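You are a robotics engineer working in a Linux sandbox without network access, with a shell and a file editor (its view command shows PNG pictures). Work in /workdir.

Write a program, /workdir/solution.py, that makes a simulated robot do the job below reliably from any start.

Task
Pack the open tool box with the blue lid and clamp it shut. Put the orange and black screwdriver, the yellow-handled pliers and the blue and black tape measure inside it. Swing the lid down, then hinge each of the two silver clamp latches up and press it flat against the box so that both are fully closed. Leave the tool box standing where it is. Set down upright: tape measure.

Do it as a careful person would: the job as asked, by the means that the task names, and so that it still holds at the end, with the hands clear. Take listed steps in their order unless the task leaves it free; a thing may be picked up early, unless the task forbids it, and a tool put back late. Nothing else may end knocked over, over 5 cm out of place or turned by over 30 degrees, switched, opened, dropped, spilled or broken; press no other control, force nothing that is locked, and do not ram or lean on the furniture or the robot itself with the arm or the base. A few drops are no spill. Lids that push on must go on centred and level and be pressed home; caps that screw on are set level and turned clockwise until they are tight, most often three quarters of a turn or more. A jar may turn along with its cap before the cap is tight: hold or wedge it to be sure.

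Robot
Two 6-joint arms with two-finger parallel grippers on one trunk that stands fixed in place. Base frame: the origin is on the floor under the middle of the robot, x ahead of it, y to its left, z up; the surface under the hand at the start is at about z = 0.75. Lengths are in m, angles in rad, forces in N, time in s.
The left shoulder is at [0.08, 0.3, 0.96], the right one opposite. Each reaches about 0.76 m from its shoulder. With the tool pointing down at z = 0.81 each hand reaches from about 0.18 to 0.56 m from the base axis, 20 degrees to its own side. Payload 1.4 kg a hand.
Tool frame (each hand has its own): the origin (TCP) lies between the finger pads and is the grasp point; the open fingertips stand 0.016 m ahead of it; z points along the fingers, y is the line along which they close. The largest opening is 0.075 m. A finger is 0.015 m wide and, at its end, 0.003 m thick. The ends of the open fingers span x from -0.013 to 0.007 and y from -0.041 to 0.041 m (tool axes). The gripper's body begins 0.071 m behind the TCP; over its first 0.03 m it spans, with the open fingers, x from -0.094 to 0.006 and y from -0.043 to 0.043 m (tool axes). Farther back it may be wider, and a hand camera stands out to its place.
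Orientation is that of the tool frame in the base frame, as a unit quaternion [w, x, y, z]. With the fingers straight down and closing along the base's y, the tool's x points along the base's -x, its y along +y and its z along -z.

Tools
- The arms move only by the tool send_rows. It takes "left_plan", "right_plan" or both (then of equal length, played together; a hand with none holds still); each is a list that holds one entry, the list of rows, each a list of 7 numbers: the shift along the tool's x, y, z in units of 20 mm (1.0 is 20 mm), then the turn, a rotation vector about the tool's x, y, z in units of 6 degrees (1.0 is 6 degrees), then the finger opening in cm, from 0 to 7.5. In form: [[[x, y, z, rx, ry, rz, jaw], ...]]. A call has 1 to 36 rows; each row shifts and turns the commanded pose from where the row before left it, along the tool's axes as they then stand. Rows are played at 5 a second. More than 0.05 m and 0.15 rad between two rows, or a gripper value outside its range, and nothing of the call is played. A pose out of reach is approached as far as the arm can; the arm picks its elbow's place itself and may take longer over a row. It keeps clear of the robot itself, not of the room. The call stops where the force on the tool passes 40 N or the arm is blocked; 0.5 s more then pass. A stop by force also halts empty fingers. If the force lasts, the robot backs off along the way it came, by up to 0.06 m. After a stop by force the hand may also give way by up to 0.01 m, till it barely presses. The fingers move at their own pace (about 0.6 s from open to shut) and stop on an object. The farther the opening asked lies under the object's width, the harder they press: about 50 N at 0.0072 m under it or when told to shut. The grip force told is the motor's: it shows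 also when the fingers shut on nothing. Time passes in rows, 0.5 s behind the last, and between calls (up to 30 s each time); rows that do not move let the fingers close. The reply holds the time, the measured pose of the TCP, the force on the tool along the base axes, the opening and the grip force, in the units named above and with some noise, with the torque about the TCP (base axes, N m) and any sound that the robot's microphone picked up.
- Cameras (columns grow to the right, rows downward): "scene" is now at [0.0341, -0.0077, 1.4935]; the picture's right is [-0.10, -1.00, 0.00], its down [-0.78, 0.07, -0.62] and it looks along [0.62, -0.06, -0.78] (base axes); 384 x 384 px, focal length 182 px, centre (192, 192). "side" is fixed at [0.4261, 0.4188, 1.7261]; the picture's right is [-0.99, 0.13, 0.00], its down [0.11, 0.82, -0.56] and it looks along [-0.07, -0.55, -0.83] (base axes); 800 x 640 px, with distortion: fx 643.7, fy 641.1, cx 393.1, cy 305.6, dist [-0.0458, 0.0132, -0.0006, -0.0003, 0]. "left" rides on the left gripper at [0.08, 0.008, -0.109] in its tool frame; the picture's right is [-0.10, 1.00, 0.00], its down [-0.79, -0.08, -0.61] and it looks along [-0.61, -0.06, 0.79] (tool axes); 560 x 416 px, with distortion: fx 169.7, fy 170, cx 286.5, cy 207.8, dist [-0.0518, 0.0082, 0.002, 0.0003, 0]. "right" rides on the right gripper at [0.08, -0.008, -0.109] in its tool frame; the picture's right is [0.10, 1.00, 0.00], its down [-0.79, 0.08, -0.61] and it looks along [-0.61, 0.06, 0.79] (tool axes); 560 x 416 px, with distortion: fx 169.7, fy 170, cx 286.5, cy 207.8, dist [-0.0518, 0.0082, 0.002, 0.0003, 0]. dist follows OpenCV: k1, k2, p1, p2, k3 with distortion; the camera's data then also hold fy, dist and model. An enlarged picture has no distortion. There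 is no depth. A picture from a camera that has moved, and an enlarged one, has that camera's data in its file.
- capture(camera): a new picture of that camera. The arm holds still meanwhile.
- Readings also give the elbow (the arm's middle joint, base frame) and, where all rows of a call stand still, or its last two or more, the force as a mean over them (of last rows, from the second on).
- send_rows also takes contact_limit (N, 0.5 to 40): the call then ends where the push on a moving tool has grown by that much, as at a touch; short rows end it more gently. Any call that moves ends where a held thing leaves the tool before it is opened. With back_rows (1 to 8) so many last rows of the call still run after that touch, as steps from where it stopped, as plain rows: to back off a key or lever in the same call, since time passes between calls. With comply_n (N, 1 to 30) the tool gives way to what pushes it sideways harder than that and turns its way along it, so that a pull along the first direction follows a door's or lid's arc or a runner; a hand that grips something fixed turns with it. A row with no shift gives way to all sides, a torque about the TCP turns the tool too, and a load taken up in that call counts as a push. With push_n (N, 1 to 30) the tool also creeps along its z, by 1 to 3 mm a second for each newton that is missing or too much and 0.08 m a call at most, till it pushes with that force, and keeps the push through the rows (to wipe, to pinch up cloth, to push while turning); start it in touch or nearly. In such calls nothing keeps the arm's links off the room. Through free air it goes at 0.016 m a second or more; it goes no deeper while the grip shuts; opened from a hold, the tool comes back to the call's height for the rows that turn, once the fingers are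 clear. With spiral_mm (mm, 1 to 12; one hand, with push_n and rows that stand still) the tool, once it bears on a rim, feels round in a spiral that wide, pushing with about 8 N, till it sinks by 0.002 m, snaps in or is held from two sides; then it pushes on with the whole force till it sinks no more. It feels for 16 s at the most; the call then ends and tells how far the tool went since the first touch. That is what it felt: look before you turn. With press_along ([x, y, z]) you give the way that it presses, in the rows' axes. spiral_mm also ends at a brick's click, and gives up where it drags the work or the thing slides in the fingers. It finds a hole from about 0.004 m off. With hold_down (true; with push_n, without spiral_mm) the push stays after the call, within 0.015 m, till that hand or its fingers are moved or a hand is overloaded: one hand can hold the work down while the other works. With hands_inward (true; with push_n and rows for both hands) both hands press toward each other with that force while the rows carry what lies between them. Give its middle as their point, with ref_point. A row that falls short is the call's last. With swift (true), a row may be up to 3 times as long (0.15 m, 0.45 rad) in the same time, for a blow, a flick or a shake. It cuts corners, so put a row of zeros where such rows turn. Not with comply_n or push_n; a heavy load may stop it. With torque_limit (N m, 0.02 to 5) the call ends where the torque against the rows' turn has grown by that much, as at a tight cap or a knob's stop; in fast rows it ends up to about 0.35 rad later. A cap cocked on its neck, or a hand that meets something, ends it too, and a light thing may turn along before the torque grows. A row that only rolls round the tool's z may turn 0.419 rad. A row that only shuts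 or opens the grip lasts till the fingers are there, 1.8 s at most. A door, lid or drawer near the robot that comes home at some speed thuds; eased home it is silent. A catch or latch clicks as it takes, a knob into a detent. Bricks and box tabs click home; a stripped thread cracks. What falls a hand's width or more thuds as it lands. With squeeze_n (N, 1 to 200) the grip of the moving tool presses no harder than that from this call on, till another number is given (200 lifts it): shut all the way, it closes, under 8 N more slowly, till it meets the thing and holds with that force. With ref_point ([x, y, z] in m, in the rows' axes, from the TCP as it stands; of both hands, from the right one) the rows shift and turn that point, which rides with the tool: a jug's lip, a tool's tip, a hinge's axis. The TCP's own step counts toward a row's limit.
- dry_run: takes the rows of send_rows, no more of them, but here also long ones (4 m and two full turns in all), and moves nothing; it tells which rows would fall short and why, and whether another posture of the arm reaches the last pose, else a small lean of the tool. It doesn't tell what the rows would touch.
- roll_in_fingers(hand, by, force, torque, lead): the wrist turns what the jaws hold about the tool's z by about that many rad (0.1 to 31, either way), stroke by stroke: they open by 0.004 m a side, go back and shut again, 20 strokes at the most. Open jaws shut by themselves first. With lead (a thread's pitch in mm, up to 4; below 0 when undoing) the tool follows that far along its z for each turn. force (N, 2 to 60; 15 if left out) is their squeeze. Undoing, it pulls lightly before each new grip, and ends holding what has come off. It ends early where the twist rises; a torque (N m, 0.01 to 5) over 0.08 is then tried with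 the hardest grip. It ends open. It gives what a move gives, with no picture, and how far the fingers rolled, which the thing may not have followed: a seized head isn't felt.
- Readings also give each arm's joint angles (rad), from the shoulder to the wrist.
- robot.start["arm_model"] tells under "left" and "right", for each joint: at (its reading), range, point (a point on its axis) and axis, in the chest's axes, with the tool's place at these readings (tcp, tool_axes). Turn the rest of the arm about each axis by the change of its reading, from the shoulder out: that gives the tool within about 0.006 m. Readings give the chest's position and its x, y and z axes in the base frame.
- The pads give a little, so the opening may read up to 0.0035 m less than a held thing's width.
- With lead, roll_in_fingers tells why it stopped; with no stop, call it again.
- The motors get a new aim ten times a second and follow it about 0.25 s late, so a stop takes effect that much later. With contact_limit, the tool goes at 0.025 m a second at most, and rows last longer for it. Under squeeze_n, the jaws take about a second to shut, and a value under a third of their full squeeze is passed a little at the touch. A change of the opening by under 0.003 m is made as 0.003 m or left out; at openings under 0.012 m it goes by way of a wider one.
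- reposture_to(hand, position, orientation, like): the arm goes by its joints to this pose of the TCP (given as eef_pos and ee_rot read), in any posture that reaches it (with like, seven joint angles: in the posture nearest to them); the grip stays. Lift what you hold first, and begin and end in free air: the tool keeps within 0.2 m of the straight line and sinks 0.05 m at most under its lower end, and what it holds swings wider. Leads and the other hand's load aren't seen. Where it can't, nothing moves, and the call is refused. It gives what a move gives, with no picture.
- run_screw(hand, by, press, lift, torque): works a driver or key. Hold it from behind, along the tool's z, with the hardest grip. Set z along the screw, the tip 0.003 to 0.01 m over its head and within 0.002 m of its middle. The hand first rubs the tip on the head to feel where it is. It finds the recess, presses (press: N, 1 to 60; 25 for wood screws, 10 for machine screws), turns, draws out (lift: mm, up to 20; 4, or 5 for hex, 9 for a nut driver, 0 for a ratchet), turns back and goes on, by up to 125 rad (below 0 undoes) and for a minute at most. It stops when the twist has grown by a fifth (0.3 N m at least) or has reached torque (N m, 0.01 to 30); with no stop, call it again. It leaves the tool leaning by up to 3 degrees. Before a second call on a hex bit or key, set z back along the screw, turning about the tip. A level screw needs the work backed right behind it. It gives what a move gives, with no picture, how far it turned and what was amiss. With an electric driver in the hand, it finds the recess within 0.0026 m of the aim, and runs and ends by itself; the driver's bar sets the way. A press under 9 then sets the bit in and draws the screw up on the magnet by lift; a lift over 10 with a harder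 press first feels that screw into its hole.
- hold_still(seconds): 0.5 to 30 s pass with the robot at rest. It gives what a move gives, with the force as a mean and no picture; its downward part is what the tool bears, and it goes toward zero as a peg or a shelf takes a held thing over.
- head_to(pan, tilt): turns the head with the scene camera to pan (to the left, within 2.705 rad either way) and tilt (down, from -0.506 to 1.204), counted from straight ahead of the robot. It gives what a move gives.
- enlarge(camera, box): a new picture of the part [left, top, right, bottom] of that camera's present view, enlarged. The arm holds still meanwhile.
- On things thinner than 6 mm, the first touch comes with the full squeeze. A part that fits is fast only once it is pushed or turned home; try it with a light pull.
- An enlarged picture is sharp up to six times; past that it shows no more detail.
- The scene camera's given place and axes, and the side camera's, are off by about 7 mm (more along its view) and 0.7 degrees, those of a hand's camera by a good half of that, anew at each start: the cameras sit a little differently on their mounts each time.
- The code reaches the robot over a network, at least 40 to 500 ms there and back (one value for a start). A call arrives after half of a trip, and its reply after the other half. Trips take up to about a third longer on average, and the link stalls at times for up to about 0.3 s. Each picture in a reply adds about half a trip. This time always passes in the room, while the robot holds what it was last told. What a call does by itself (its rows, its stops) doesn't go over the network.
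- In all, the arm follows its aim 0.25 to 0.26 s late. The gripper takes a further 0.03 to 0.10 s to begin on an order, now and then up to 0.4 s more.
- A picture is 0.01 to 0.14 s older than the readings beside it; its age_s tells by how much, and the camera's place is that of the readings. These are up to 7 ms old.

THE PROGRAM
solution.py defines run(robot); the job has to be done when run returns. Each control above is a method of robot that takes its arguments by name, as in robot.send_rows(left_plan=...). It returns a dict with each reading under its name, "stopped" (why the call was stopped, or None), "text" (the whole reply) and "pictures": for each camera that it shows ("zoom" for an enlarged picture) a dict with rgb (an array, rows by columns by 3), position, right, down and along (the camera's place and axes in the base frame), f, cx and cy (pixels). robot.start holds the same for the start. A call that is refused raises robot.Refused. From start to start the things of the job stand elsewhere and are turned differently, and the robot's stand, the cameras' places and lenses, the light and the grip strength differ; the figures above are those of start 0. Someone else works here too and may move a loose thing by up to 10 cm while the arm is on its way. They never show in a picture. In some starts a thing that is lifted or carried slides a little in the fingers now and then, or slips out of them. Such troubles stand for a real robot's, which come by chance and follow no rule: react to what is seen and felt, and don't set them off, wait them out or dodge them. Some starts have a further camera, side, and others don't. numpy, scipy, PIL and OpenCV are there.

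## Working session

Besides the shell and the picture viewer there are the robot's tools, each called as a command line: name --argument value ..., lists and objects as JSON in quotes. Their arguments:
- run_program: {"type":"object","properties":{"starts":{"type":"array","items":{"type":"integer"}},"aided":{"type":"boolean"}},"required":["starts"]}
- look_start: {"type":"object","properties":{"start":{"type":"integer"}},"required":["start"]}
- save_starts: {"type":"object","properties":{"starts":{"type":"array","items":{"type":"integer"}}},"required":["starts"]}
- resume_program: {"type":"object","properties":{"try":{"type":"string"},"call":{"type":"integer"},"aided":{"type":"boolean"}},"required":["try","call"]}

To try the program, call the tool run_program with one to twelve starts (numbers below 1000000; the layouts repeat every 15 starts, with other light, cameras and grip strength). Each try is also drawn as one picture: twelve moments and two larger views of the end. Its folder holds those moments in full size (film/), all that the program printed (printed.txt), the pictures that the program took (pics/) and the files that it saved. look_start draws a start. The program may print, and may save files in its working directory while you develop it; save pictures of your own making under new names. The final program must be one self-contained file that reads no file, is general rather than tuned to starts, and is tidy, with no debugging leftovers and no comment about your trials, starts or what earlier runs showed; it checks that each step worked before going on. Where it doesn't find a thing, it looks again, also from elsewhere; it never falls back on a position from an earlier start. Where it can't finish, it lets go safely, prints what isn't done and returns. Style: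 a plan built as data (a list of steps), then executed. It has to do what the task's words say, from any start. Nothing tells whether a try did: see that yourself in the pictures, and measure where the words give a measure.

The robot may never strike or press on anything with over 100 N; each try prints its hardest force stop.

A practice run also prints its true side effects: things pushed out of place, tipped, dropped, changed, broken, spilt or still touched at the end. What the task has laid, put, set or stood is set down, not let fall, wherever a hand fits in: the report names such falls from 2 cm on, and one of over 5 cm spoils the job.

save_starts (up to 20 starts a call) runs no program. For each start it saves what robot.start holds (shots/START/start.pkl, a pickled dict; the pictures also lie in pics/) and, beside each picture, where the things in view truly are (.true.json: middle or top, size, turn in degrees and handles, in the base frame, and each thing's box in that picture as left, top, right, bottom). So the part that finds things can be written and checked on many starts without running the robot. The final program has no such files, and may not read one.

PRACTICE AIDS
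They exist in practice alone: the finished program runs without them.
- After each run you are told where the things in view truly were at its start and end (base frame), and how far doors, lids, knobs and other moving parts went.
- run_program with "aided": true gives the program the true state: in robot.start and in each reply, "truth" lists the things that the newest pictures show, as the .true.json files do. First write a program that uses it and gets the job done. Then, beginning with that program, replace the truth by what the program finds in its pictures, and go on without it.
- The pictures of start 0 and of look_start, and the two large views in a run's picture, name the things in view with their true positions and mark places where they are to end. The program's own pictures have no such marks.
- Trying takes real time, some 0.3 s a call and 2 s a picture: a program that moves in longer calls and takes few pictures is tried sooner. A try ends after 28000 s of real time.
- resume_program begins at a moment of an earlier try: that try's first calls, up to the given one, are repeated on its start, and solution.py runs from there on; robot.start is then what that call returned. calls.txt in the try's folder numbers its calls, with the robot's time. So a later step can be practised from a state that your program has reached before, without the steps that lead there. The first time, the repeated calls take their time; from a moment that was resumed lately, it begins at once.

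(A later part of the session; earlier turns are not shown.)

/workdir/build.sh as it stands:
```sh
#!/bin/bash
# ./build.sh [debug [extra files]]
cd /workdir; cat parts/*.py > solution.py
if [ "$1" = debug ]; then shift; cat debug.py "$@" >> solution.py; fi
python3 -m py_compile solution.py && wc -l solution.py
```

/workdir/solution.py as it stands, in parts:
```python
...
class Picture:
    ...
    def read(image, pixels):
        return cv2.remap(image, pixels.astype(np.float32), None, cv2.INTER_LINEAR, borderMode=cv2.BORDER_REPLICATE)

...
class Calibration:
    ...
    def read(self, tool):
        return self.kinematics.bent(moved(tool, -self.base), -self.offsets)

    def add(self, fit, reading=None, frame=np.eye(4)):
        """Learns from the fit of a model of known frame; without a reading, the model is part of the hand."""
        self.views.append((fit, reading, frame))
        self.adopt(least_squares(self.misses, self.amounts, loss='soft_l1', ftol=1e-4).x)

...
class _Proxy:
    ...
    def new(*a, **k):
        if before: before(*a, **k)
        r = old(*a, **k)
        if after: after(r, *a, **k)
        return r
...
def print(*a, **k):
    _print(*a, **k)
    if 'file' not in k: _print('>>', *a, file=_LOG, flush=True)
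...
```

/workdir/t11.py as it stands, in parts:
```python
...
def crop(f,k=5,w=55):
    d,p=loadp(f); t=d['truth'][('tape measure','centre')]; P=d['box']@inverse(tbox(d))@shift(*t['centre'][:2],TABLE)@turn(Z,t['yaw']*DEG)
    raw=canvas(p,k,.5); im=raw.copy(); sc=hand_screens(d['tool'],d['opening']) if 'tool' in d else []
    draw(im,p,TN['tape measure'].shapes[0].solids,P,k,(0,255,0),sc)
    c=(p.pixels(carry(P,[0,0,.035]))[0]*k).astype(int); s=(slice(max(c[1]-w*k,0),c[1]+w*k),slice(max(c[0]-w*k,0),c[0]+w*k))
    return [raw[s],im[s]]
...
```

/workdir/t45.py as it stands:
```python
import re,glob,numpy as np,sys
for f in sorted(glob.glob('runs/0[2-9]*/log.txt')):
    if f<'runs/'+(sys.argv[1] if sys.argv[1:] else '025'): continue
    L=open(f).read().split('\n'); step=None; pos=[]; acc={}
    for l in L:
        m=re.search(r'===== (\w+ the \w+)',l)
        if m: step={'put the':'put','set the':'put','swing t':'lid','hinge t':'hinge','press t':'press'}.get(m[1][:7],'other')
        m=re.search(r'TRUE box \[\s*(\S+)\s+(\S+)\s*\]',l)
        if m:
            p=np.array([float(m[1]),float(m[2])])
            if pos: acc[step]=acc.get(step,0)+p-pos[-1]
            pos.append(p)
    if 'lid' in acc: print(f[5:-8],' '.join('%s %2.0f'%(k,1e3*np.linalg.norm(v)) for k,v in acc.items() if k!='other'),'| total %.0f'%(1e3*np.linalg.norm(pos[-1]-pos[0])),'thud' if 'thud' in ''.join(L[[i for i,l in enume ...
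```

```bash
cd /workdir; export OMP_NUM_THREADS=1 OPENBLAS_NUM_THREADS=1; python3 t45.py 046 2>&1 | cut -c1-160 | head -30; grep -c thud runs/046_*/log.txt | tr '\n' ' ' | sed 's/runs.046_//g; s/.log.txt//g'; echo; grep -h -B1 thud runs/046_*/log.txt | cut -c1-150; ./build.sh; awk 'length>120{print FILENAME": "FNR}' solution.py; python3 -c "import solution"; grep -n -i -E "truth|open\(|pickle|debug|trial|start [0-9]" solution.py; rm -rf src/parts_v11; cp -r parts src/parts_v11; cp solution.py src/final_b.py
python3 - <<'E'
import ast,re
s=open('/workdir/solution.py').read(); t=ast.parse(s)
names=set()
for n in ast.walk(t):
    if isinstance(n,(ast.FunctionDef,ast.ClassDef)): names.add(n.name)
    if isinstance(n,(ast.Import,ast.ImportFrom)): names|={a.asname or a.name for a in n.names}
for n in t.body:
    if isinstance(n,ast.Assign): names|={m.id for x in n.targets for m in ast.walk(x) if isinstance(m,ast.Name)}
print('unused:',[n for n in names if len(re.findall(r'\b'+n+r'\b',s))<2])
E
```

```text
046_start2013 put  1 lid  1 hinge  3 press  0 | total 2 
046_start2014 put  0 lid  0 hinge  0 press  0 | total 0 thud
046_start2015 put  0 lid  1 hinge  1 press  0 | total 1 
046_start2016 put  1 lid  1 hinge  1 press  0 | total 1 
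046_start2017 put  0 lid  0 hinge  2 press  0 | total 2 
046_start2018 put  0 lid  1 hinge  1 press  1 | total 0 
046_start2019 put  0 lid  0 hinge  3 press  0 | total 3 
046_start2020 put  0 lid  0 hinge  4 press  0 | total 4 
046_start2021 put  0 lid  1 hinge  1 press  0 | total 0 
046_start2022 put  1 lid  0 hinge  2 press  1 | total 0 
046_start2023 put  0 lid  1 hinge  1 press  1 | total 1 
046_start2024 put  1 lid  1 hinge  4 press  1 | total 3 thud
start2013:0 start2014:1 start2015:0 start2016:0 start2017:0 start2018:0 start2019:0 start2020:0 start2021:0 start2022:0 start2023:0 start2024:1 
[214 527s]    at [-181.  -62.  167.] aim-read [6. 2. 4.] [-1. -2.  0.] F [-4. -1.  2.] box [ 0.588 -0.092] -45 | 5.0 | 90.0 |
[215 531s] TEXT heard: thud
--
[202 483s]    at [-181.  -58.  170.] aim-read [5. 0. 7.] [ 0. -2. -0.] F [-2. -1.  1.] box [ 0.623 -0.057] -45 | 6.7 | 90.0 |
[203 487s] TEXT heard: thud
1735 solution.py
unused: []
```

run_program --starts '[30003,30004,30005,30006,30007,30008,30009,30010,30011,30012,30014,30015]'

```text
start 30003: the program ran to its end; ended at 641 s after 345 calls; force stops 0; side effects: none; picture: runs/047_start30003/film.png
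truly, at the start (base frame, m): cross screwdriver middle [0.318, -0.035, 0.765], turned -135.0 degrees; tool box top [0.622, -0.057, 0.754], turned -45.0 degrees; pliers middle [0.595, 0.252, 0.758], turned -135.0 degrees; tape measure middle [0.459, 0.107, 0.783], turned -135.0 degrees; tool box lid middle [0.742, 0.063, 0.965], turned to 105.0 degrees (shut 0.0, open 105.0); left tool box latch middle [0.448, -0.073, 0.832], turned to 90.0 degrees (shut 0.0, open 90.0); right tool box latch middle [0.606, -0.231, 0.832], turned to 90.0 degrees (shut 0.0, open 90.0); test lamp switch middle [0.499, -0.444, 0.779], turned to 7.0 degrees (shut -7.0, open 7.0); violet test lamp middle [0.531, -0.44, 0.792], turned 97.0 degrees; tracker power switch middle [0.421, -0.562, 0.8], turned to -7.0 degrees (shut -7.0, open 7.0); violet test lamp cord middle [0.251, -0.509, 0.756]; log key middle [0.385, -0.598, 0.798], slid to -0.0 (shut 0.0, open 0.005); calibration key middle [0.35, -0.633, 0.798], slid to -0.0 (shut 0.0, open 0.005); tool box middle [0.619, -0.06, 0.811], turned -45.0 degrees; record key middle [0.315, -0.668, 0.798], slid to -0.0 (shut 0.0, open 0.005); blue marker box middle [0.633, -0.661, 0.784], turned -147.0 degrees
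truly, at the end (base frame, m): cross screwdriver middle [0.645, -0.018, 0.769], turned -54.0 degrees; tool box top [0.621, -0.058, 0.754], turned -46.0 degrees; pliers middle [0.605, -0.08, 0.762], turned 149.0 degrees; tape measure middle [0.526, 0.02, 0.787], turned 135.0 degrees; tool box lid middle [0.619, -0.061, 0.915], turned to -0.0 degrees (shut 0.0, open 105.0); left tool box latch middle [0.461, -0.058, 0.871], turned to 0.0 degrees (shut 0.0, open 90.0); right tool box latch middle [0.617, -0.218, 0.871], turned to 0.0 degrees (shut 0.0, open 90.0); tracker power switch middle [0.421, -0.562, 0.8], turned to -7.0 degrees (shut -7.0, open 7.0); test lamp switch middle [0.499, -0.444, 0.779], turned to 7.0 degrees (shut -7.0, open 7.0); violet test lamp cord middle [0.251, -0.509, 0.756]; log key middle [0.385, -0.598, 0.798], slid to -0.0 (shut 0.0, open 0.005); violet test lamp middle [0.531, -0.44, 0.792], turned 97.0 degrees; calibration key middle [0.35, -0.633, 0.798], slid to -0.0 (shut 0.0, open 0.005); record key middle [0.315, -0.668, 0.798], slid to -0.0 (shut 0.0, open 0.005); violet test lamp plug middle [0.056, -0.636, 0.825], turned 135.0 degrees; marker tracker cord middle [0.195, -0.697, 0.762]
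truly, parts that move: tool box lid turns from 0 (shut) to 105 (open) degrees: 105 at the start, -0 to 105 on the way, -0 at the end; left tool box latch turns from 0 (shut) to 90 (open) degrees: 90 at the start, -0 to 90 on the way, 0 at the end; right tool box latch turns from 0 (shut) to 90 (open) degrees: 90 at the start, -0 to 90 on the way, 0 at the end; test lamp switch turns from -7 (shut) to 7 (open) degrees: 7 at the start, 7 to 7 on the way, 7 at the end; tracker power switch turns from -7 (shut) to 7 (open) degrees: -7 at the start, -7 to -7 on the way, -7 at the end; log key slides from 0 (shut) to 5 (open) mm: -0 at the start, -0 to -0 on the way, -0 at the end; calibration key slides from 0 (shut) to 5 (open) mm: -0 at the start, -0 to -0 on the way, -0 at the end; record key slides from 0 (shut) to 5 (open) mm: -0 at the start, -0 to -0 on the way, -0 at the end
While trying to put the pliers in the box: the right hand lost what it held.
The tool box is packed and clamped shut.

start 30004: the program ran to its end; ended at 597 s after 312 calls; force stops 0; side effects: none; picture: runs/047_start30004/film.png
truly, at the start (base frame, m): cross screwdriver middle [0.283, -0.071, 0.765], turned -135.0 degrees; tool box top [0.587, -0.092, 0.754], turned -45.0 degrees; pliers middle [0.56, 0.217, 0.758], turned -135.0 degrees; tape measure middle [0.424, 0.071, 0.783], turned -135.0 degrees; tool box lid middle [0.706, 0.028, 0.965], turned to 105.0 degrees (shut 0.0, open 105.0); left tool box latch middle [0.412, -0.108, 0.832], turned to 90.0 degrees (shut 0.0, open 90.0); right tool box latch middle [0.571, -0.267, 0.832], turned to 90.0 degrees (shut 0.0, open 90.0); test lamp switch middle [0.464, -0.479, 0.779], turned to 7.0 degrees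 (shut -7.0, open 7.0); violet test lamp middle [0.495, -0.475, 0.792], turned 97.0 degrees; tool box middle [0.584, -0.095, 0.811], turned -45.0 degrees; tracker power switch middle [0.386, -0.598, 0.8], turned to -7.0 degrees (shut -7.0, open 7.0); violet test lamp cord middle [0.216, -0.544, 0.756]; log key middle [0.35, -0.633, 0.798], slid to -0.0 (shut 0.0, open 0.005)
truly, at the end (base frame, m): cross screwdriver middle [0.662, -0.087, 0.769], turned 137.0 degrees; tool box top [0.586, -0.093, 0.754], turned -46.0 degrees; pliers middle [0.615, -0.109, 0.762], turned 126.0 degrees; tape measure middle [0.493, -0.022, 0.787], turned -151.0 degrees; tool box lid middle [0.584, -0.095, 0.915], turned to -0.0 degrees (shut 0.0, open 105.0); left tool box latch middle [0.426, -0.092, 0.871], turned to 0.0 degrees (shut 0.0, open 90.0); right tool box latch middle [0.583, -0.253, 0.871], turned to 0.0 degrees (shut 0.0, open 90.0); test lamp switch middle [0.464, -0.479, 0.779], turned to 7.0 degrees (shut -7.0, open 7.0); violet test lamp middle [0.495, -0.475, 0.792], turned 97.0 degrees; tracker power switch middle [0.386, -0.598, 0.8], turned to -7.0 degrees (shut -7.0, open 7.0); log key middle [0.35, -0.633, 0.798], slid to -0.0 (shut 0.0, open 0.005); violet test lamp cord middle [0.216, -0.544, 0.756]; calibration key middle [0.315, -0.668, 0.798], slid to -0.0 (shut 0.0, open 0.005); record key middle [0.279, -0.704, 0.798], slid to -0.0 (shut 0.0, open 0.005); tool box middle [0.583, -0.096, 0.811], turned -46.0 degrees
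truly, parts that move: tool box lid turns from 0 (shut) to 105 (open) degrees: 105 at the start, -0 to 105 on the way, -0 at the end; left tool box latch turns from 0 (shut) to 90 (open) degrees: 90 at the start, -0 to 90 on the way, 0 at the end; right tool box latch turns from 0 (shut) to 90 (open) degrees: 90 at the start, -0 to 90 on the way, 0 at the end; test lamp switch turns from -7 (shut) to 7 (open) degrees: 7 at the start, 7 to 7 on the way, 7 at the end; tracker power switch turns from -7 (shut) to 7 (open) degrees: -7 at the start, -7 to -7 on the way, -7 at the end; log key slides from 0 (shut) to 5 (open) mm: -0 at the start, -0 to -0 on the way, -0 at the end; calibration key slides from 0 (shut) to 5 (open) mm: -0 at the start, -0 to -0 on the way, -0 at the end; record key slides from 0 (shut) to 5 (open) mm: -0 at the start, -0 to -0 on the way, -0 at the end
The tool box is packed and clamped shut.

start 30005: the program ran to its end; ended at 605 s after 313 calls; force stops 0; side effects: none; picture: runs/047_start30005/film.png
truly, at the start (base frame, m): cross screwdriver middle [0.318, -0.106, 0.765], turned -135.0 degrees; tool box top [0.622, -0.127, 0.754], turned -45.0 degrees; pliers middle [0.595, 0.182, 0.758], turned -135.0 degrees; tape measure middle [0.459, 0.036, 0.783], turned -135.0 degrees; tool box lid middle [0.742, -0.008, 0.965], turned to 105.0 degrees (shut 0.0, open 105.0); left tool box latch middle [0.448, -0.144, 0.832], turned to 90.0 degrees (shut 0.0, open 90.0); right tool box latch middle [0.606, -0.302, 0.832], turned to 90.0 degrees (shut 0.0, open 90.0); test lamp switch middle [0.499, -0.515, 0.779], turned to 7.0 degrees (shut -7.0, open 7.0); violet test lamp middle [0.531, -0.511, 0.792],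 turned 97.0 degrees; tool box middle [0.619, -0.13, 0.811], turned -45.0 degrees; violet test lamp cord middle [0.251, -0.58, 0.756]; tracker power switch middle [0.421, -0.633, 0.8], turned to -7.0 degrees (shut -7.0, open 7.0)
truly, at the end (base frame, m): cross screwdriver middle [0.666, -0.091, 0.769], turned 129.0 degrees; tool box top [0.619, -0.128, 0.754], turned -46.0 degrees; pliers middle [0.618, -0.136, 0.762], turned -53.0 degrees; tape measure middle [0.512, -0.059, 0.787], turned -136.0 degrees; tool box lid middle [0.617, -0.13, 0.915], turned to -0.0 degrees (shut 0.0, open 105.0); left tool box latch middle [0.459, -0.127, 0.871], turned to 0.0 degrees (shut 0.0, open 90.0); right tool box latch middle [0.616, -0.288, 0.871], turned to 0.0 degrees (shut 0.0, open 90.0); test lamp switch middle [0.499, -0.515, 0.779], turned to 7.0 degrees (shut -7.0, open 7.0); violet test lamp middle [0.531, -0.511, 0.792], turned 97.0 degrees; violet test lamp cord middle [0.251, -0.58, 0.756]; tracker power switch middle [0.421, -0.633, 0.8], turned to -7.0 degrees (shut -7.0, open 7.0); log key middle [0.385, -0.668, 0.798], slid to -0.0 (shut 0.0, open 0.005); calibration key middle [0.35, -0.704, 0.798], slid to -0.0 (shut 0.0, open 0.005); record key middle [0.315, -0.739, 0.798], slid to -0.0 (shut 0.0, open 0.005); tool box middle [0.616, -0.131, 0.811], turned -46.0 degrees
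truly, parts that move: tool box lid turns from 0 (shut) to 105 (open) degrees: 105 at the start, -0 to 105 on the way, -0 at the end; left tool box latch turns from 0 (shut) to 90 (open) degrees: 90 at the start, -0 to 90 on the way, 0 at the end; right tool box latch turns from 0 (shut) to 90 (open) degrees: 90 at the start, -0 to 90 on the way, 0 at the end; test lamp switch turns from -7 (shut) to 7 (open) degrees: 7 at the start, 7 to 7 on the way, 7 at the end; tracker power switch turns from -7 (shut) to 7 (open) degrees: -7 at the start, -7 to -7 on the way, -7 at the end; log key slides from 0 (shut) to 5 (open) mm: -0 at the start, -0 to -0 on the way, -0 at the end; calibration key slides from 0 (shut) to 5 (open) mm: -0 at the start, -0 to -0 on the way, -0 at the end; record key slides from 0 (shut) to 5 (open) mm: -0 at the start, -0 to -0 on the way, -0 at the end
The tool box is packed and clamped shut.

start 30006: the program ran to its end; ended at 616 s after 305 calls; force stops 0; side effects: none; picture: runs/047_start30006/film.png
truly, at the start (base frame, m): cross screwdriver middle [0.212, -0.141, 0.765], turned -135.0 degrees; tool box top [0.516, -0.163, 0.754], turned -45.0 degrees; pliers middle [0.489, 0.146, 0.758], turned -135.0 degrees; tape measure middle [0.353, 0.001, 0.783], turned -135.0 degrees; tool box lid middle [0.636, -0.043, 0.965], turned to 105.0 degrees (shut 0.0, open 105.0); left tool box latch middle [0.341, -0.179, 0.832], turned to 90.0 degrees (shut 0.0, open 90.0); right tool box latch middle [0.5, -0.337, 0.832], turned to 90.0 degrees (shut 0.0, open 90.0); tool box middle [0.513, -0.166, 0.811], turned -45.0 degrees; violet test lamp middle [0.425, -0.546, 0.792], turned 97.0 degrees; test lamp switch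 middle [0.393, -0.55, 0.779], turned to 7.0 degrees (shut -7.0, open 7.0); tracker power switch middle [0.315, -0.668, 0.8], turned to -7.0 degrees (shut -7.0, open 7.0); violet test lamp cord middle [0.145, -0.615, 0.756]; log key middle [0.279, -0.704, 0.798], slid to -0.0 (shut 0.0, open 0.005)
truly, at the end (base frame, m): cross screwdriver middle [0.589, -0.159, 0.769], turned 142.0 degrees; tool box top [0.513, -0.161, 0.754], turned -46.0 degrees; pliers middle [0.524, -0.178, 0.762], turned 135.0 degrees; tape measure middle [0.414, -0.067, 0.787], turned 129.0 degrees; tool box lid middle [0.511, -0.163, 0.915], turned to -0.0 degrees (shut 0.0, open 105.0); left tool box latch middle [0.353, -0.161, 0.871], turned to 0.0 degrees (shut 0.0, open 90.0); right tool box latch middle [0.509, -0.321, 0.871], turned to 0.0 degrees (shut 0.0, open 90.0); test lamp switch middle [0.393, -0.55, 0.779], turned to 7.0 degrees (shut -7.0, open 7.0); violet test lamp middle [0.425, -0.546, 0.792], turned 97.0 degrees; tool box middle [0.509, -0.164, 0.811], turned -46.0 degrees; tracker power switch middle [0.315, -0.668, 0.8], turned to -7.0 degrees (shut -7.0, open 7.0); log key middle [0.279, -0.704, 0.798], slid to -0.0 (shut 0.0, open 0.005); violet test lamp cord middle [0.145, -0.615, 0.756]; calibration key middle [0.244, -0.739, 0.798], slid to -0.0 (shut 0.0, open 0.005)
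truly, parts that move: tool box lid turns from 0 (shut) to 105 (open) degrees: 105 at the start, -0 to 105 on the way, -0 at the end; left tool box latch turns from 0 (shut) to 90 (open) degrees: 90 at the start, -0 to 90 on the way, 0 at the end; right tool box latch turns from 0 (shut) to 90 (open) degrees: 90 at the start, -0 to 90 on the way, 0 at the end; test lamp switch turns from -7 (shut) to 7 (open) degrees: 7 at the start, 7 to 7 on the way, 7 at the end; tracker power switch turns from -7 (shut) to 7 (open) degrees: -7 at the start, -7 to -7 on the way, -7 at the end; log key slides from 0 (shut) to 5 (open) mm: -0 at the start, -0 to -0 on the way, -0 at the end; calibration key slides from 0 (shut) to 5 (open) mm: -0 at the start, -0 to -0 on the way, -0 at the end; mailer box lid turns from 0 (shut) to 125 (open) degrees: -0 at the start, -0 to -0 on the way, -0 at the end
The tool box is packed and clamped shut.

start 30007: the program ran to its end; ended at 679 s after 315 calls; force stops 0; side effects: none; picture: runs/047_start30007/film.png
truly, at the start (base frame, m): cross screwdriver middle [0.283, -0.071, 0.765], turned -135.0 degrees; tool box top [0.587, -0.092, 0.754], turned -45.0 degrees; pliers middle [0.56, 0.217, 0.758], turned -135.0 degrees; tape measure middle [0.424, 0.071, 0.783], turned -135.0 degrees; tool box lid middle [0.706, 0.028, 0.965], turned to 105.0 degrees (shut 0.0, open 105.0); left tool box latch middle [0.412, -0.108, 0.832], turned to 90.0 degrees (shut 0.0, open 90.0); right tool box latch middle [0.571, -0.267, 0.832], turned to 90.0 degrees (shut 0.0, open 90.0); test lamp switch middle [0.464, -0.479, 0.779], turned to 7.0 degrees (shut -7.0, open 7.0); violet test lamp middle [0.495, -0.475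, 0.792], turned 97.0 degrees; tool box middle [0.584, -0.095, 0.811], turned -45.0 degrees; tracker power switch middle [0.386, -0.598, 0.8], turned to -7.0 degrees (shut -7.0, open 7.0); violet test lamp cord middle [0.216, -0.544, 0.756]
truly, at the end (base frame, m): cross screwdriver middle [0.66, -0.095, 0.769], turned 136.0 degrees; tool box top [0.587, -0.092, 0.754], turned -46.0 degrees; pliers middle [0.616, -0.114, 0.762], turned 128.0 degrees; tape measure middle [0.487, -0.025, 0.787], turned -154.0 degrees; tool box lid middle [0.585, -0.094, 0.915], turned to -0.0 degrees (shut 0.0, open 105.0); left tool box latch middle [0.427, -0.092, 0.871], turned to 0.0 degrees (shut 0.0, open 90.0); right tool box latch middle [0.584, -0.252, 0.871], turned to 0.0 degrees (shut 0.0, open 90.0); test lamp switch middle [0.464, -0.479, 0.779], turned to 7.0 degrees (shut -7.0, open 7.0); violet test lamp middle [0.495, -0.475, 0.792], turned 97.0 degrees; tracker power switch middle [0.386, -0.598, 0.8], turned to -7.0 degrees (shut -7.0, open 7.0); log key middle [0.35, -0.633, 0.798], slid to -0.0 (shut 0.0, open 0.005); violet test lamp cord middle [0.216, -0.544, 0.756]; calibration key middle [0.315, -0.668, 0.798], slid to -0.0 (shut 0.0, open 0.005); record key middle [0.279, -0.704, 0.798], slid to -0.0 (shut 0.0, open 0.005); tool box middle [0.584, -0.095, 0.811], turned -46.0 degrees
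truly, parts that move: tool box lid turns from 0 (shut) to 105 (open) degrees: 105 at the start, -0 to 105 on the way, -0 at the end; left tool box latch turns from 0 (shut) to 90 (open) degrees: 90 at the start, -0 to 90 on the way, 0 at the end; right tool box latch turns from 0 (shut) to 90 (open) degrees: 90 at the start, -0 to 90 on the way, 0 at the end; test lamp switch turns from -7 (shut) to 7 (open) degrees: 7 at the start, 7 to 7 on the way, 7 at the end; tracker power switch turns from -7 (shut) to 7 (open) degrees: -7 at the start, -7 to -7 on the way, -7 at the end; log key slides from 0 (shut) to 5 (open) mm: -0 at the start, -0 to -0 on the way, -0 at the end; calibration key slides from 0 (shut) to 5 (open) mm: -0 at the start, -0 to -0 on the way, -0 at the end; record key slides from 0 (shut) to 5 (open) mm: -0 at the start, -0 to -0 on the way, -0 at the end
The tool box is packed and clamped shut.

start 30008: the program ran to its end; ended at 637 s after 300 calls; force stops 0; side effects: none; picture: runs/047_start30008/film.png
truly, at the start (base frame, m): cross screwdriver middle [0.283, -0.071, 0.765], turned -135.0 degrees; tool box top [0.587, -0.092, 0.754], turned -45.0 degrees; pliers middle [0.56, 0.217, 0.758], turned -135.0 degrees; tape measure middle [0.424, 0.071, 0.783], turned -135.0 degrees; tool box lid middle [0.706, 0.028, 0.965], turned to 105.0 degrees (shut 0.0, open 105.0); left tool box latch middle [0.412, -0.108, 0.832], turned to 90.0 degrees (shut 0.0, open 90.0); right tool box latch middle [0.571, -0.267, 0.832], turned to 90.0 degrees (shut 0.0, open 90.0); test lamp switch middle [0.464, -0.479, 0.779], turned to 7.0 degrees (shut -7.0, open 7.0); violet test lamp middle [0.495, -0.475, 0.792], turned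 97.0 degrees; tool box middle [0.584, -0.095, 0.811], turned -45.0 degrees; tracker power switch middle [0.386, -0.598, 0.8], turned to -7.0 degrees (shut -7.0, open 7.0); violet test lamp cord middle [0.216, -0.544, 0.756]; log key middle [0.35, -0.633, 0.798], slid to -0.0 (shut 0.0, open 0.005); calibration key middle [0.315, -0.668, 0.798], slid to -0.0 (shut 0.0, open 0.005); record key middle [0.279, -0.704, 0.798], slid to -0.0 (shut 0.0, open 0.005)
truly, at the end (base frame, m): cross screwdriver middle [0.664, -0.095, 0.769], turned 137.0 degrees; tool box top [0.585, -0.092, 0.754], turned -46.0 degrees; pliers middle [0.607, -0.102, 0.762], turned 127.0 degrees; tape measure middle [0.49, -0.017, 0.787], turned -152.0 degrees; tool box lid middle [0.583, -0.094, 0.915], turned to -0.0 degrees (shut 0.0, open 105.0); left tool box latch middle [0.425, -0.092, 0.871], turned to 0.0 degrees (shut 0.0, open 90.0); right tool box latch middle [0.582, -0.252, 0.871], turned to 0.0 degrees (shut 0.0, open 90.0); test lamp switch middle [0.464, -0.479, 0.779], turned to 7.0 degrees (shut -7.0, open 7.0); violet test lamp middle [0.495, -0.475, 0.792], turned 97.0 degrees; tracker power switch middle [0.386, -0.598, 0.8], turned to -7.0 degrees (shut -7.0, open 7.0); log key middle [0.35, -0.633, 0.798], slid to -0.0 (shut 0.0, open 0.005); violet test lamp cord middle [0.216, -0.544, 0.756]; calibration key middle [0.315, -0.668, 0.798], slid to -0.0 (shut 0.0, open 0.005); record key middle [0.279, -0.704, 0.798], slid to -0.0 (shut 0.0, open 0.005); tool box middle [0.582, -0.095, 0.811], turned -46.0 degrees; blue marker box middle [0.598, -0.697, 0.784], turned -147.0 degrees
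truly, parts that move: tool box lid turns from 0 (shut) to 105 (open) degrees: 105 at the start, -0 to 105 on the way, -0 at the end; left tool box latch turns from 0 (shut) to 90 (open) degrees: 90 at the start, -0 to 90 on the way, 0 at the end; right tool box latch turns from 0 (shut) to 90 (open) degrees: 90 at the start, -0 to 90 on the way, 0 at the end; test lamp switch turns from -7 (shut) to 7 (open) degrees: 7 at the start, 7 to 7 on the way, 7 at the end; tracker power switch turns from -7 (shut) to 7 (open) degrees: -7 at the start, -7 to -7 on the way, -7 at the end; log key slides from 0 (shut) to 5 (open) mm: -0 at the start, -0 to -0 on the way, -0 at the end; calibration key slides from 0 (shut) to 5 (open) mm: -0 at the start, -0 to -0 on the way, -0 at the end; record key slides from 0 (shut) to 5 (open) mm: -0 at the start, -0 to -0 on the way, -0 at the end
The tool box is packed and clamped shut.

start 30009: the program ran to its end; ended at 598 s after 321 calls; force stops 0; side effects: none; picture: runs/047_start30009/film.png
truly, at the start (base frame, m): cross screwdriver middle [0.283, -0.071, 0.765], turned -135.0 degrees; tool box top [0.587, -0.092, 0.754], turned -45.0 degrees; pliers middle [0.56, 0.217, 0.758], turned -135.0 degrees; tape measure middle [0.424, 0.071, 0.783], turned -135.0 degrees; tool box lid middle [0.706, 0.028, 0.965], turned to 105.0 degrees (shut 0.0, open 105.0); left tool box latch middle [0.412, -0.108, 0.832], turned to 90.0 degrees (shut 0.0, open 90.0); right tool box latch middle [0.571, -0.267, 0.832], turned to 90.0 degrees (shut 0.0, open 90.0); test lamp switch middle [0.464, -0.479, 0.779], turned to 7.0 degrees (shut -7.0, open 7.0); violet test lamp middle [0.495, -0.475, 0.792], turned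 97.0 degrees; tool box middle [0.584, -0.095, 0.811], turned -45.0 degrees; tracker power switch middle [0.386, -0.598, 0.8], turned to -7.0 degrees (shut -7.0, open 7.0); violet test lamp cord middle [0.216, -0.544, 0.756]; log key middle [0.35, -0.633, 0.798], slid to -0.0 (shut 0.0, open 0.005); calibration key middle [0.315, -0.668, 0.798], slid to -0.0 (shut 0.0, open 0.005); record key middle [0.279, -0.704, 0.798], slid to -0.0 (shut 0.0, open 0.005)
truly, at the end (base frame, m): cross screwdriver middle [0.666, -0.09, 0.769], turned 138.0 degrees; tool box top [0.59, -0.093, 0.754], turned -45.0 degrees; pliers middle [0.623, -0.108, 0.762], turned 130.0 degrees; tape measure middle [0.49, -0.023, 0.787], turned -152.0 degrees; tool box lid middle [0.588, -0.095, 0.915], turned to -0.0 degrees (shut 0.0, open 105.0); left tool box latch middle [0.43, -0.094, 0.871], turned to 0.0 degrees (shut 0.0, open 90.0); right tool box latch middle [0.588, -0.253, 0.871], turned to 0.0 degrees (shut 0.0, open 90.0); test lamp switch middle [0.464, -0.479, 0.779], turned to 7.0 degrees (shut -7.0, open 7.0); violet test lamp middle [0.495, -0.475, 0.792], turned 97.0 degrees; tracker power switch middle [0.386, -0.598, 0.8], turned to -7.0 degrees (shut -7.0, open 7.0); violet test lamp cord middle [0.216, -0.544, 0.756]; log key middle [0.35, -0.633, 0.798], slid to -0.0 (shut 0.0, open 0.005); calibration key middle [0.315, -0.668, 0.798], slid to -0.0 (shut 0.0, open 0.005); record key middle [0.279, -0.704, 0.798], slid to -0.0 (shut 0.0, open 0.005); tool box middle [0.586, -0.096, 0.811], turned -45.0 degrees
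truly, parts that move: tool box lid turns from 0 (shut) to 105 (open) degrees: 105 at the start, -0 to 105 on the way, -0 at the end; left tool box latch turns from 0 (shut) to 90 (open) degrees: 90 at the start, -0 to 90 on the way, 0 at the end; right tool box latch turns from 0 (shut) to 90 (open) degrees: 90 at the start, -0 to 90 on the way, 0 at the end; test lamp switch turns from -7 (shut) to 7 (open) degrees: 7 at the start, 7 to 7 on the way, 7 at the end; tracker power switch turns from -7 (shut) to 7 (open) degrees: -7 at the start, -7 to -7 on the way, -7 at the end; log key slides from 0 (shut) to 5 (open) mm: -0 at the start, -0 to -0 on the way, -0 at the end; calibration key slides from 0 (shut) to 5 (open) mm: -0 at the start, -0 to -0 on the way, -0 at the end; record key slides from 0 (shut) to 5 (open) mm: -0 at the start, -0 to -0 on the way, -0 at the end
The tool box is packed and clamped shut.

start 30010: the program ran to its end; ended at 623 s after 306 calls; force stops 0; side effects: none; picture: runs/047_start30010/film.png
truly, at the start (base frame, m): cross screwdriver middle [0.283, -0.071, 0.765], turned -135.0 degrees; tool box top [0.587, -0.092, 0.754], turned -45.0 degrees; pliers middle [0.56, 0.217, 0.758], turned -135.0 degrees; tape measure middle [0.424, 0.071, 0.783], turned -135.0 degrees; tool box lid middle [0.706, 0.028, 0.965], turned to 105.0 degrees (shut 0.0, open 105.0); left tool box latch middle [0.412, -0.108, 0.832], turned to 90.0 degrees (shut 0.0, open 90.0); right tool box latch middle [0.571, -0.267, 0.832], turned to 90.0 degrees (shut 0.0, open 90.0); test lamp switch middle [0.464, -0.479, 0.779], turned to 7.0 degrees (shut -7.0, open 7.0); violet test lamp middle [0.495, -0.475, 0.792], turned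 97.0 degrees; tool box middle [0.584, -0.095, 0.811], turned -45.0 degrees; tracker power switch middle [0.386, -0.598, 0.8], turned to -7.0 degrees (shut -7.0, open 7.0); violet test lamp cord middle [0.216, -0.544, 0.756]; log key middle [0.35, -0.633, 0.798], slid to -0.0 (shut 0.0, open 0.005); calibration key middle [0.315, -0.668, 0.798], slid to -0.0 (shut 0.0, open 0.005); record key middle [0.279, -0.704, 0.798], slid to -0.0 (shut 0.0, open 0.005)
truly, at the end (base frame, m): cross screwdriver middle [0.661, -0.084, 0.769], turned 129.0 degrees; tool box top [0.588, -0.092, 0.754], turned -46.0 degrees; pliers middle [0.618, -0.108, 0.762], turned 135.0 degrees; tape measure middle [0.493, -0.024, 0.787], turned -136.0 degrees; tool box lid middle [0.586, -0.094, 0.915], turned to -0.0 degrees (shut 0.0, open 105.0); left tool box latch middle [0.428, -0.092, 0.871], turned to 0.0 degrees (shut 0.0, open 90.0); right tool box latch middle [0.585, -0.252, 0.871], turned to 0.0 degrees (shut 0.0, open 90.0); test lamp switch middle [0.464, -0.479, 0.779], turned to 7.0 degrees (shut -7.0, open 7.0); violet test lamp middle [0.495, -0.475, 0.792], turned 97.0 degrees; tracker power switch middle [0.386, -0.598, 0.8], turned to -7.0 degrees (shut -7.0, open 7.0); log key middle [0.35, -0.633, 0.798], slid to -0.0 (shut 0.0, open 0.005); violet test lamp cord middle [0.216, -0.544, 0.756]; calibration key middle [0.315, -0.668, 0.798], slid to -0.0 (shut 0.0, open 0.005); record key middle [0.279, -0.704, 0.798], slid to -0.0 (shut 0.0, open 0.005); tool box middle [0.585, -0.095, 0.811], turned -46.0 degrees; blue marker box middle [0.598, -0.697, 0.784], turned -147.0 degrees
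truly, parts that move: tool box lid turns from 0 (shut) to 105 (open) degrees: 105 at the start, -0 to 105 on the way, -0 at the end; left tool box latch turns from 0 (shut) to 90 (open) degrees: 90 at the start, -0 to 90 on the way, 0 at the end; right tool box latch turns from 0 (shut) to 90 (open) degrees: 90 at the start, -0 to 90 on the way, 0 at the end; test lamp switch turns from -7 (shut) to 7 (open) degrees: 7 at the start, 7 to 7 on the way, 7 at the end; tracker power switch turns from -7 (shut) to 7 (open) degrees: -7 at the start, -7 to -7 on the way, -7 at the end; log key slides from 0 (shut) to 5 (open) mm: -0 at the start, -0 to -0 on the way, -0 at the end; calibration key slides from 0 (shut) to 5 (open) mm: -0 at the start, -0 to -0 on the way, -0 at the end; record key slides from 0 (shut) to 5 (open) mm: -0 at the start, -0 to -0 on the way, -0 at the end
The tool box is packed and clamped shut.

start 30011: the program ran to its end; ended at 605 s after 308 calls; force stops 0; side effects: none; picture: runs/047_start30011/film.png
truly, at the start (base frame, m): cross screwdriver middle [0.283, -0.071, 0.765], turned -135.0 degrees; tool box top [0.587, -0.092, 0.754], turned -45.0 degrees; pliers middle [0.56, 0.217, 0.758], turned -135.0 degrees; tape measure middle [0.424, 0.071, 0.783], turned -135.0 degrees; tool box lid middle [0.706, 0.028, 0.965], turned to 105.0 degrees (shut 0.0, open 105.0); left tool box latch middle [0.412, -0.108, 0.832], turned to 90.0 degrees (shut 0.0, open 90.0); right tool box latch middle [0.571, -0.267, 0.832], turned to 90.0 degrees (shut 0.0, open 90.0); test lamp switch middle [0.464, -0.479, 0.779], turned to 7.0 degrees (shut -7.0, open 7.0); violet test lamp middle [0.495, -0.475, 0.792], turned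 97.0 degrees; tool box middle [0.584, -0.095, 0.811], turned -45.0 degrees; tracker power switch middle [0.386, -0.598, 0.8], turned to -7.0 degrees (shut -7.0, open 7.0); violet test lamp cord middle [0.216, -0.544, 0.756]
truly, at the end (base frame, m): cross screwdriver middle [0.674, -0.078, 0.769], turned 133.0 degrees; tool box top [0.587, -0.092, 0.754], turned -45.0 degrees; pliers middle [0.619, -0.109, 0.762], turned 125.0 degrees; tape measure middle [0.49, -0.022, 0.787], turned -133.0 degrees; tool box lid middle [0.585, -0.094, 0.915], turned to -0.0 degrees (shut 0.0, open 105.0); left tool box latch middle [0.427, -0.093, 0.871], turned to 0.0 degrees (shut 0.0, open 90.0); right tool box latch middle [0.585, -0.252, 0.871], turned to 0.0 degrees (shut 0.0, open 90.0); test lamp switch middle [0.464, -0.479, 0.779], turned to 7.0 degrees (shut -7.0, open 7.0); violet test lamp middle [0.495, -0.475, 0.792], turned 97.0 degrees; tracker power switch middle [0.386, -0.598, 0.8], turned to -7.0 degrees (shut -7.0, open 7.0); log key middle [0.35, -0.633, 0.798], slid to -0.0 (shut 0.0, open 0.005); violet test lamp cord middle [0.216, -0.544, 0.756]; calibration key middle [0.315, -0.668, 0.798], slid to -0.0 (shut 0.0, open 0.005); record key middle [0.279, -0.704, 0.798], slid to -0.0 (shut 0.0, open 0.005); tool box middle [0.584, -0.095, 0.811], turned -45.0 degrees; blue marker box middle [0.598, -0.697, 0.784], turned -147.0 degrees
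truly, parts that move: tool box lid turns from 0 (shut) to 105 (open) degrees: 105 at the start, -0 to 105 on the way, -0 at the end; left tool box latch turns from 0 (shut) to 90 (open) degrees: 90 at the start, -0 to 90 on the way, 0 at the end; right tool box latch turns from 0 (shut) to 90 (open) degrees: 90 at the start, -0 to 90 on the way, 0 at the end; test lamp switch turns from -7 (shut) to 7 (open) degrees: 7 at the start, 7 to 7 on the way, 7 at the end; tracker power switch turns from -7 (shut) to 7 (open) degrees: -7 at the start, -7 to -7 on the way, -7 at the end; calibration key slides from 0 (shut) to 5 (open) mm: -0 at the start, -0 to -0 on the way, -0 at the end; record key slides from 0 (shut) to 5 (open) mm: -0 at the start, -0 to -0 on the way, -0 at the end; log key slides from 0 (shut) to 5 (open) mm: -0 at the start, -0 to -0 on the way, -0 at the end
The tool box is packed and clamped shut.

start 30012: the program ran to its end; ended at 587 s after 304 calls; force stops 0; side effects: none; picture: runs/047_start30012/film.png
truly, at the start (base frame, m): cross screwdriver middle [0.318, -0.035, 0.765], turned -135.0 degrees; tool box top [0.622, -0.057, 0.754], turned -45.0 degrees; pliers middle [0.595, 0.252, 0.758], turned -135.0 degrees; tape measure middle [0.459, 0.107, 0.783], turned -135.0 degrees; tool box lid middle [0.742, 0.063, 0.965], turned to 105.0 degrees (shut 0.0, open 105.0); left tool box latch middle [0.448, -0.073, 0.832], turned to 90.0 degrees (shut 0.0, open 90.0); right tool box latch middle [0.606, -0.231, 0.832], turned to 90.0 degrees (shut 0.0, open 90.0); test lamp switch middle [0.499, -0.444, 0.779], turned to 7.0 degrees (shut -7.0, open 7.0); violet test lamp middle [0.531, -0.44, 0.792], turned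 97.0 degrees; tracker power switch middle [0.421, -0.562, 0.8], turned to -7.0 degrees (shut -7.0, open 7.0); violet test lamp cord middle [0.251, -0.509, 0.756]; log key middle [0.385, -0.598, 0.798], slid to -0.0 (shut 0.0, open 0.005); tool box middle [0.619, -0.06, 0.811], turned -45.0 degrees; blue marker box middle [0.633, -0.661, 0.784], turned -147.0 degrees
truly, at the end (base frame, m): cross screwdriver middle [0.64, -0.004, 0.769], turned -48.0 degrees; tool box top [0.621, -0.057, 0.754], turned -46.0 degrees; pliers middle [0.685, -0.067, 0.768], turned 162.0 degrees; tape measure middle [0.529, 0.02, 0.787], turned 136.0 degrees; tool box lid middle [0.619, -0.059, 0.915], turned to -0.0 degrees (shut 0.0, open 105.0); left tool box latch middle [0.461, -0.057, 0.871], turned to 0.0 degrees (shut 0.0, open 90.0); right tool box latch middle [0.617, -0.217, 0.871], turned to 0.0 degrees (shut 0.0, open 90.0); test lamp switch middle [0.499, -0.444, 0.779], turned to 7.0 degrees (shut -7.0, open 7.0); tracker power switch middle [0.421, -0.562, 0.8], turned to -7.0 degrees (shut -7.0, open 7.0); violet test lamp cord middle [0.251, -0.509, 0.756]; log key middle [0.385, -0.598, 0.798], slid to -0.0 (shut 0.0, open 0.005); violet test lamp middle [0.531, -0.44, 0.792], turned 97.0 degrees; calibration key middle [0.35, -0.633, 0.798], slid to -0.0 (shut 0.0, open 0.005); record key middle [0.315, -0.668, 0.798], slid to -0.0 (shut 0.0, open 0.005)
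truly, parts that move: tool box lid turns from 0 (shut) to 105 (open) degrees: 105 at the start, -0 to 105 on the way, -0 at the end; left tool box latch turns from 0 (shut) to 90 (open) degrees: 90 at the start, -0 to 90 on the way, 0 at the end; right tool box latch turns from 0 (shut) to 90 (open) degrees: 90 at the start, -0 to 90 on the way, 0 at the end; test lamp switch turns from -7 (shut) to 7 (open) degrees: 7 at the start, 7 to 7 on the way, 7 at the end; tracker power switch turns from -7 (shut) to 7 (open) degrees: -7 at the start, -7 to -7 on the way, -7 at the end; log key slides from 0 (shut) to 5 (open) mm: -0 at the start, -0 to -0 on the way, -0 at the end; calibration key slides from 0 (shut) to 5 (open) mm: -0 at the start, -0 to -0 on the way, -0 at the end; record key slides from 0 (shut) to 5 (open) mm: -0 at the start, -0 to -0 on the way, -0 at the end
The tool box is packed and clamped shut.

start 30014: the program ran to its end; ended at 666 s after 302 calls; force stops 0; side effects: none; picture: runs/047_start30014/film.png
truly, at the start (base frame, m): cross screwdriver middle [0.318, -0.035, 0.765], turned -135.0 degrees; tool box top [0.622, -0.057, 0.754], turned -45.0 degrees; pliers middle [0.595, 0.252, 0.758], turned -135.0 degrees; tape measure middle [0.459, 0.107, 0.783], turned -135.0 degrees; tool box lid middle [0.742, 0.063, 0.965], turned to 105.0 degrees (shut 0.0, open 105.0); left tool box latch middle [0.448, -0.073, 0.832], turned to 90.0 degrees (shut 0.0, open 90.0); right tool box latch middle [0.606, -0.231, 0.832], turned to 90.0 degrees (shut 0.0, open 90.0); test lamp switch middle [0.499, -0.444, 0.779], turned to 7.0 degrees (shut -7.0, open 7.0); violet test lamp middle [0.531, -0.44, 0.792], turned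 97.0 degrees; tracker power switch middle [0.421, -0.562, 0.8], turned to -7.0 degrees (shut -7.0, open 7.0); violet test lamp cord middle [0.251, -0.509, 0.756]; log key middle [0.385, -0.598, 0.798], slid to -0.0 (shut 0.0, open 0.005); tool box middle [0.619, -0.06, 0.811], turned -45.0 degrees; calibration key middle [0.35, -0.633, 0.798], slid to -0.0 (shut 0.0, open 0.005); blue marker box middle [0.633, -0.661, 0.784], turned -147.0 degrees
truly, at the end (base frame, m): cross screwdriver middle [0.665, -0.019, 0.769], turned 133.0 degrees; tool box top [0.622, -0.057, 0.754], turned -45.0 degrees; pliers middle [0.642, -0.061, 0.762], turned 139.0 degrees; tape measure middle [0.521, 0.017, 0.787], turned 134.0 degrees; tool box lid middle [0.62, -0.059, 0.915], turned to -0.0 degrees (shut 0.0, open 105.0); left tool box latch middle [0.462, -0.057, 0.871], turned to 0.0 degrees (shut 0.0, open 90.0); right tool box latch middle [0.619, -0.217, 0.871], turned to 0.0 degrees (shut 0.0, open 90.0); tracker power switch middle [0.421, -0.562, 0.8], turned to -7.0 degrees (shut -7.0, open 7.0); test lamp switch middle [0.499, -0.444, 0.779], turned to 7.0 degrees (shut -7.0, open 7.0); violet test lamp cord middle [0.251, -0.509, 0.756]; log key middle [0.385, -0.598, 0.798], slid to -0.0 (shut 0.0, open 0.005); violet test lamp middle [0.531, -0.44, 0.792], turned 97.0 degrees; calibration key middle [0.35, -0.633, 0.798], slid to -0.0 (shut 0.0, open 0.005); record key middle [0.315, -0.668, 0.798], slid to -0.0 (shut 0.0, open 0.005); blue marker box middle [0.633, -0.661, 0.784], turned -147.0 degrees
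truly, parts that move: tool box lid turns from 0 (shut) to 105 (open) degrees: 105 at the start, -0 to 105 on the way, -0 at the end; left tool box latch turns from 0 (shut) to 90 (open) degrees: 90 at the start, -0 to 90 on the way, 0 at the end; right tool box latch turns from 0 (shut) to 90 (open) degrees: 90 at the start, -0 to 90 on the way, 0 at the end; test lamp switch turns from -7 (shut) to 7 (open) degrees: 7 at the start, 7 to 7 on the way, 7 at the end; tracker power switch turns from -7 (shut) to 7 (open) degrees: -7 at the start, -7 to -7 on the way, -7 at the end; log key slides from 0 (shut) to 5 (open) mm: -0 at the start, -0 to -0 on the way, -0 at the end; calibration key slides from 0 (shut) to 5 (open) mm: -0 at the start, -0 to -0 on the way, -0 at the end; record key slides from 0 (shut) to 5 (open) mm: -0 at the start, -0 to -0 on the way, -0 at the end
The tool box is packed and clamped shut.

start 30015: the program ran to its end; ended at 572 s after 325 calls; force stops 0; side effects: none; picture: runs/047_start30015/film.png
truly, at the start (base frame, m): cross screwdriver middle [0.247, -0.177, 0.765], turned -135.0 degrees; tool box top [0.552, -0.198, 0.754], turned -45.0 degrees; pliers middle [0.524, 0.111, 0.758], turned -135.0 degrees; tape measure middle [0.389, -0.035, 0.783], turned -135.0 degrees; tool box lid middle [0.671, -0.078, 0.965], turned to 105.0 degrees (shut 0.0, open 105.0); left tool box latch middle [0.377, -0.214, 0.832], turned to 90.0 degrees (shut 0.0, open 90.0); right tool box latch middle [0.535, -0.373, 0.832], turned to 90.0 degrees (shut 0.0, open 90.0); tool box middle [0.548, -0.201, 0.811], turned -45.0 degrees; test lamp switch middle [0.428, -0.585, 0.779], turned to 7.0 degrees (shut -7.0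, open 7.0); violet test lamp middle [0.46, -0.582, 0.792], turned 97.0 degrees; tracker power switch middle [0.35, -0.704, 0.8], turned to -7.0 degrees (shut -7.0, open 7.0); violet test lamp cord middle [0.18, -0.65, 0.756]
truly, at the end (base frame, m): cross screwdriver middle [0.638, -0.216, 0.769], turned 141.0 degrees; tool box top [0.549, -0.197, 0.754], turned -46.0 degrees; pliers middle [0.579, -0.253, 0.762], turned 134.0 degrees; tape measure middle [0.446, -0.109, 0.787], turned 134.0 degrees; tool box lid middle [0.547, -0.199, 0.915], turned to -0.0 degrees (shut 0.0, open 105.0); left tool box latch middle [0.389, -0.197, 0.871], turned to 0.0 degrees (shut 0.0, open 90.0); right tool box latch middle [0.546, -0.357, 0.871], turned to 0.0 degrees (shut 0.0, open 90.0); test lamp switch middle [0.428, -0.585, 0.779], turned to 7.0 degrees (shut -7.0, open 7.0); violet test lamp middle [0.46, -0.582, 0.792], turned 97.0 degrees; tool box middle [0.546, -0.2, 0.811], turned -46.0 degrees; tracker power switch middle [0.35, -0.704, 0.8], turned to -7.0 degrees (shut -7.0, open 7.0); violet test lamp cord middle [0.18, -0.65, 0.756]; log key middle [0.315, -0.739, 0.798], slid to -0.0 (shut 0.0, open 0.005); calibration key middle [0.279, -0.774, 0.798], slid to -0.0 (shut 0.0, open 0.005)
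truly, parts that move: tool box lid turns from 0 (shut) to 105 (open) degrees: 105 at the start, -0 to 105 on the way, -0 at the end; left tool box latch turns from 0 (shut) to 90 (open) degrees: 90 at the start, -0 to 90 on the way, 0 at the end; right tool box latch turns from 0 (shut) to 90 (open) degrees: 90 at the start, -0 to 90 on the way, 0 at the end; test lamp switch turns from -7 (shut) to 7 (open) degrees: 7 at the start, 7 to 7 on the way, 7 at the end; tracker power switch turns from -7 (shut) to 7 (open) degrees: -7 at the start, -7 to -7 on the way, -7 at the end; log key slides from 0 (shut) to 5 (open) mm: -0 at the start, -0 to -0 on the way, -0 at the end; calibration key slides from 0 (shut) to 5 (open) mm: -0 at the start, -0 to -0 on the way, -0 at the end; record key slides from 0 (shut) to 5 (open) mm: -0 at the start, -0 to -0 on the way, -0 at the end
The tool box is packed and clamped shut.
```

```bash
cd /workdir; cmp solution.py src/final_b.py && cmp solution.py runs/047_start30012/solution.py && echo "same file as tried"; for s in 30003 30012; do ls runs/047_start$s/pics | grep zoom.png | tr '\n' ' '; echo; done
python3 - <<'E'
from PIL import Image
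import glob
rows=[]
for s in (30003,30012):
    z=sorted(glob.glob(f'/workdir/runs/047_start{s}/pics/*_zoom.png'))[3:9]
    rows.append(z); print([p.split('/')[-1] for p in z])
W=Image.new('RGB',(6*300,600))
for r,z in enumerate(rows):
    for c,p in enumerate(z):
        im=Image.open(p).convert('RGB'); w,h=im.size
        W.paste(im.crop((int(.08*w),int(.08*h),int(.82*w),int(.82*h))).resize((300,300),Image.LANCZOS),(300*c,300*r))
W.save('/workdir/check_final.png')
E
```

```text
same file as tried
008_zoom.png 009_zoom.png 010_zoom.png 034_zoom.png 035_zoom.png 059_zoom.png 060_zoom.png 108_zoom.png 149_zoom.png 180_zoom.png 229_zoom.png 262_zoom.png 287_zoom.png 288_zoom.png 289_zoom.png 313_zoom.png 314_zoom.png 315_zoom.png 337_zoom.png 338_zoom.png 339_zoom.png 361_zoom.png 362_zoom.png 363_zoom.png 383_zoom.png 384_zoom.png 385_zoom.png 
008_zoom.png 009_zoom.png 010_zoom.png 035_zoom.png 036_zoom.png 063_zoom.png 064_zoom.png 108_zoom.png 152_zoom.png 193_zoom.png 228_zoom.png 248_zoom.png 249_zoom.png 250_zoom.png 274_zoom.png 275_zoom.png 276_zoom.png 296_zoom.png 297_zoom.png 298_zoom.png 324_zoom.png 325_zoom.png 326_zoom.png 340_zoom.png 341_zoom.png 342_zoom.png 
['034_zoom.png', '035_zoom.png', '059_zoom.png', '060_zoom.png', '108_zoom.png', '149_zoom.png']
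['035_zoom.png', '036_zoom.png', '063_zoom.png', '064_zoom.png', '108_zoom.png', '152_zoom.png']
```

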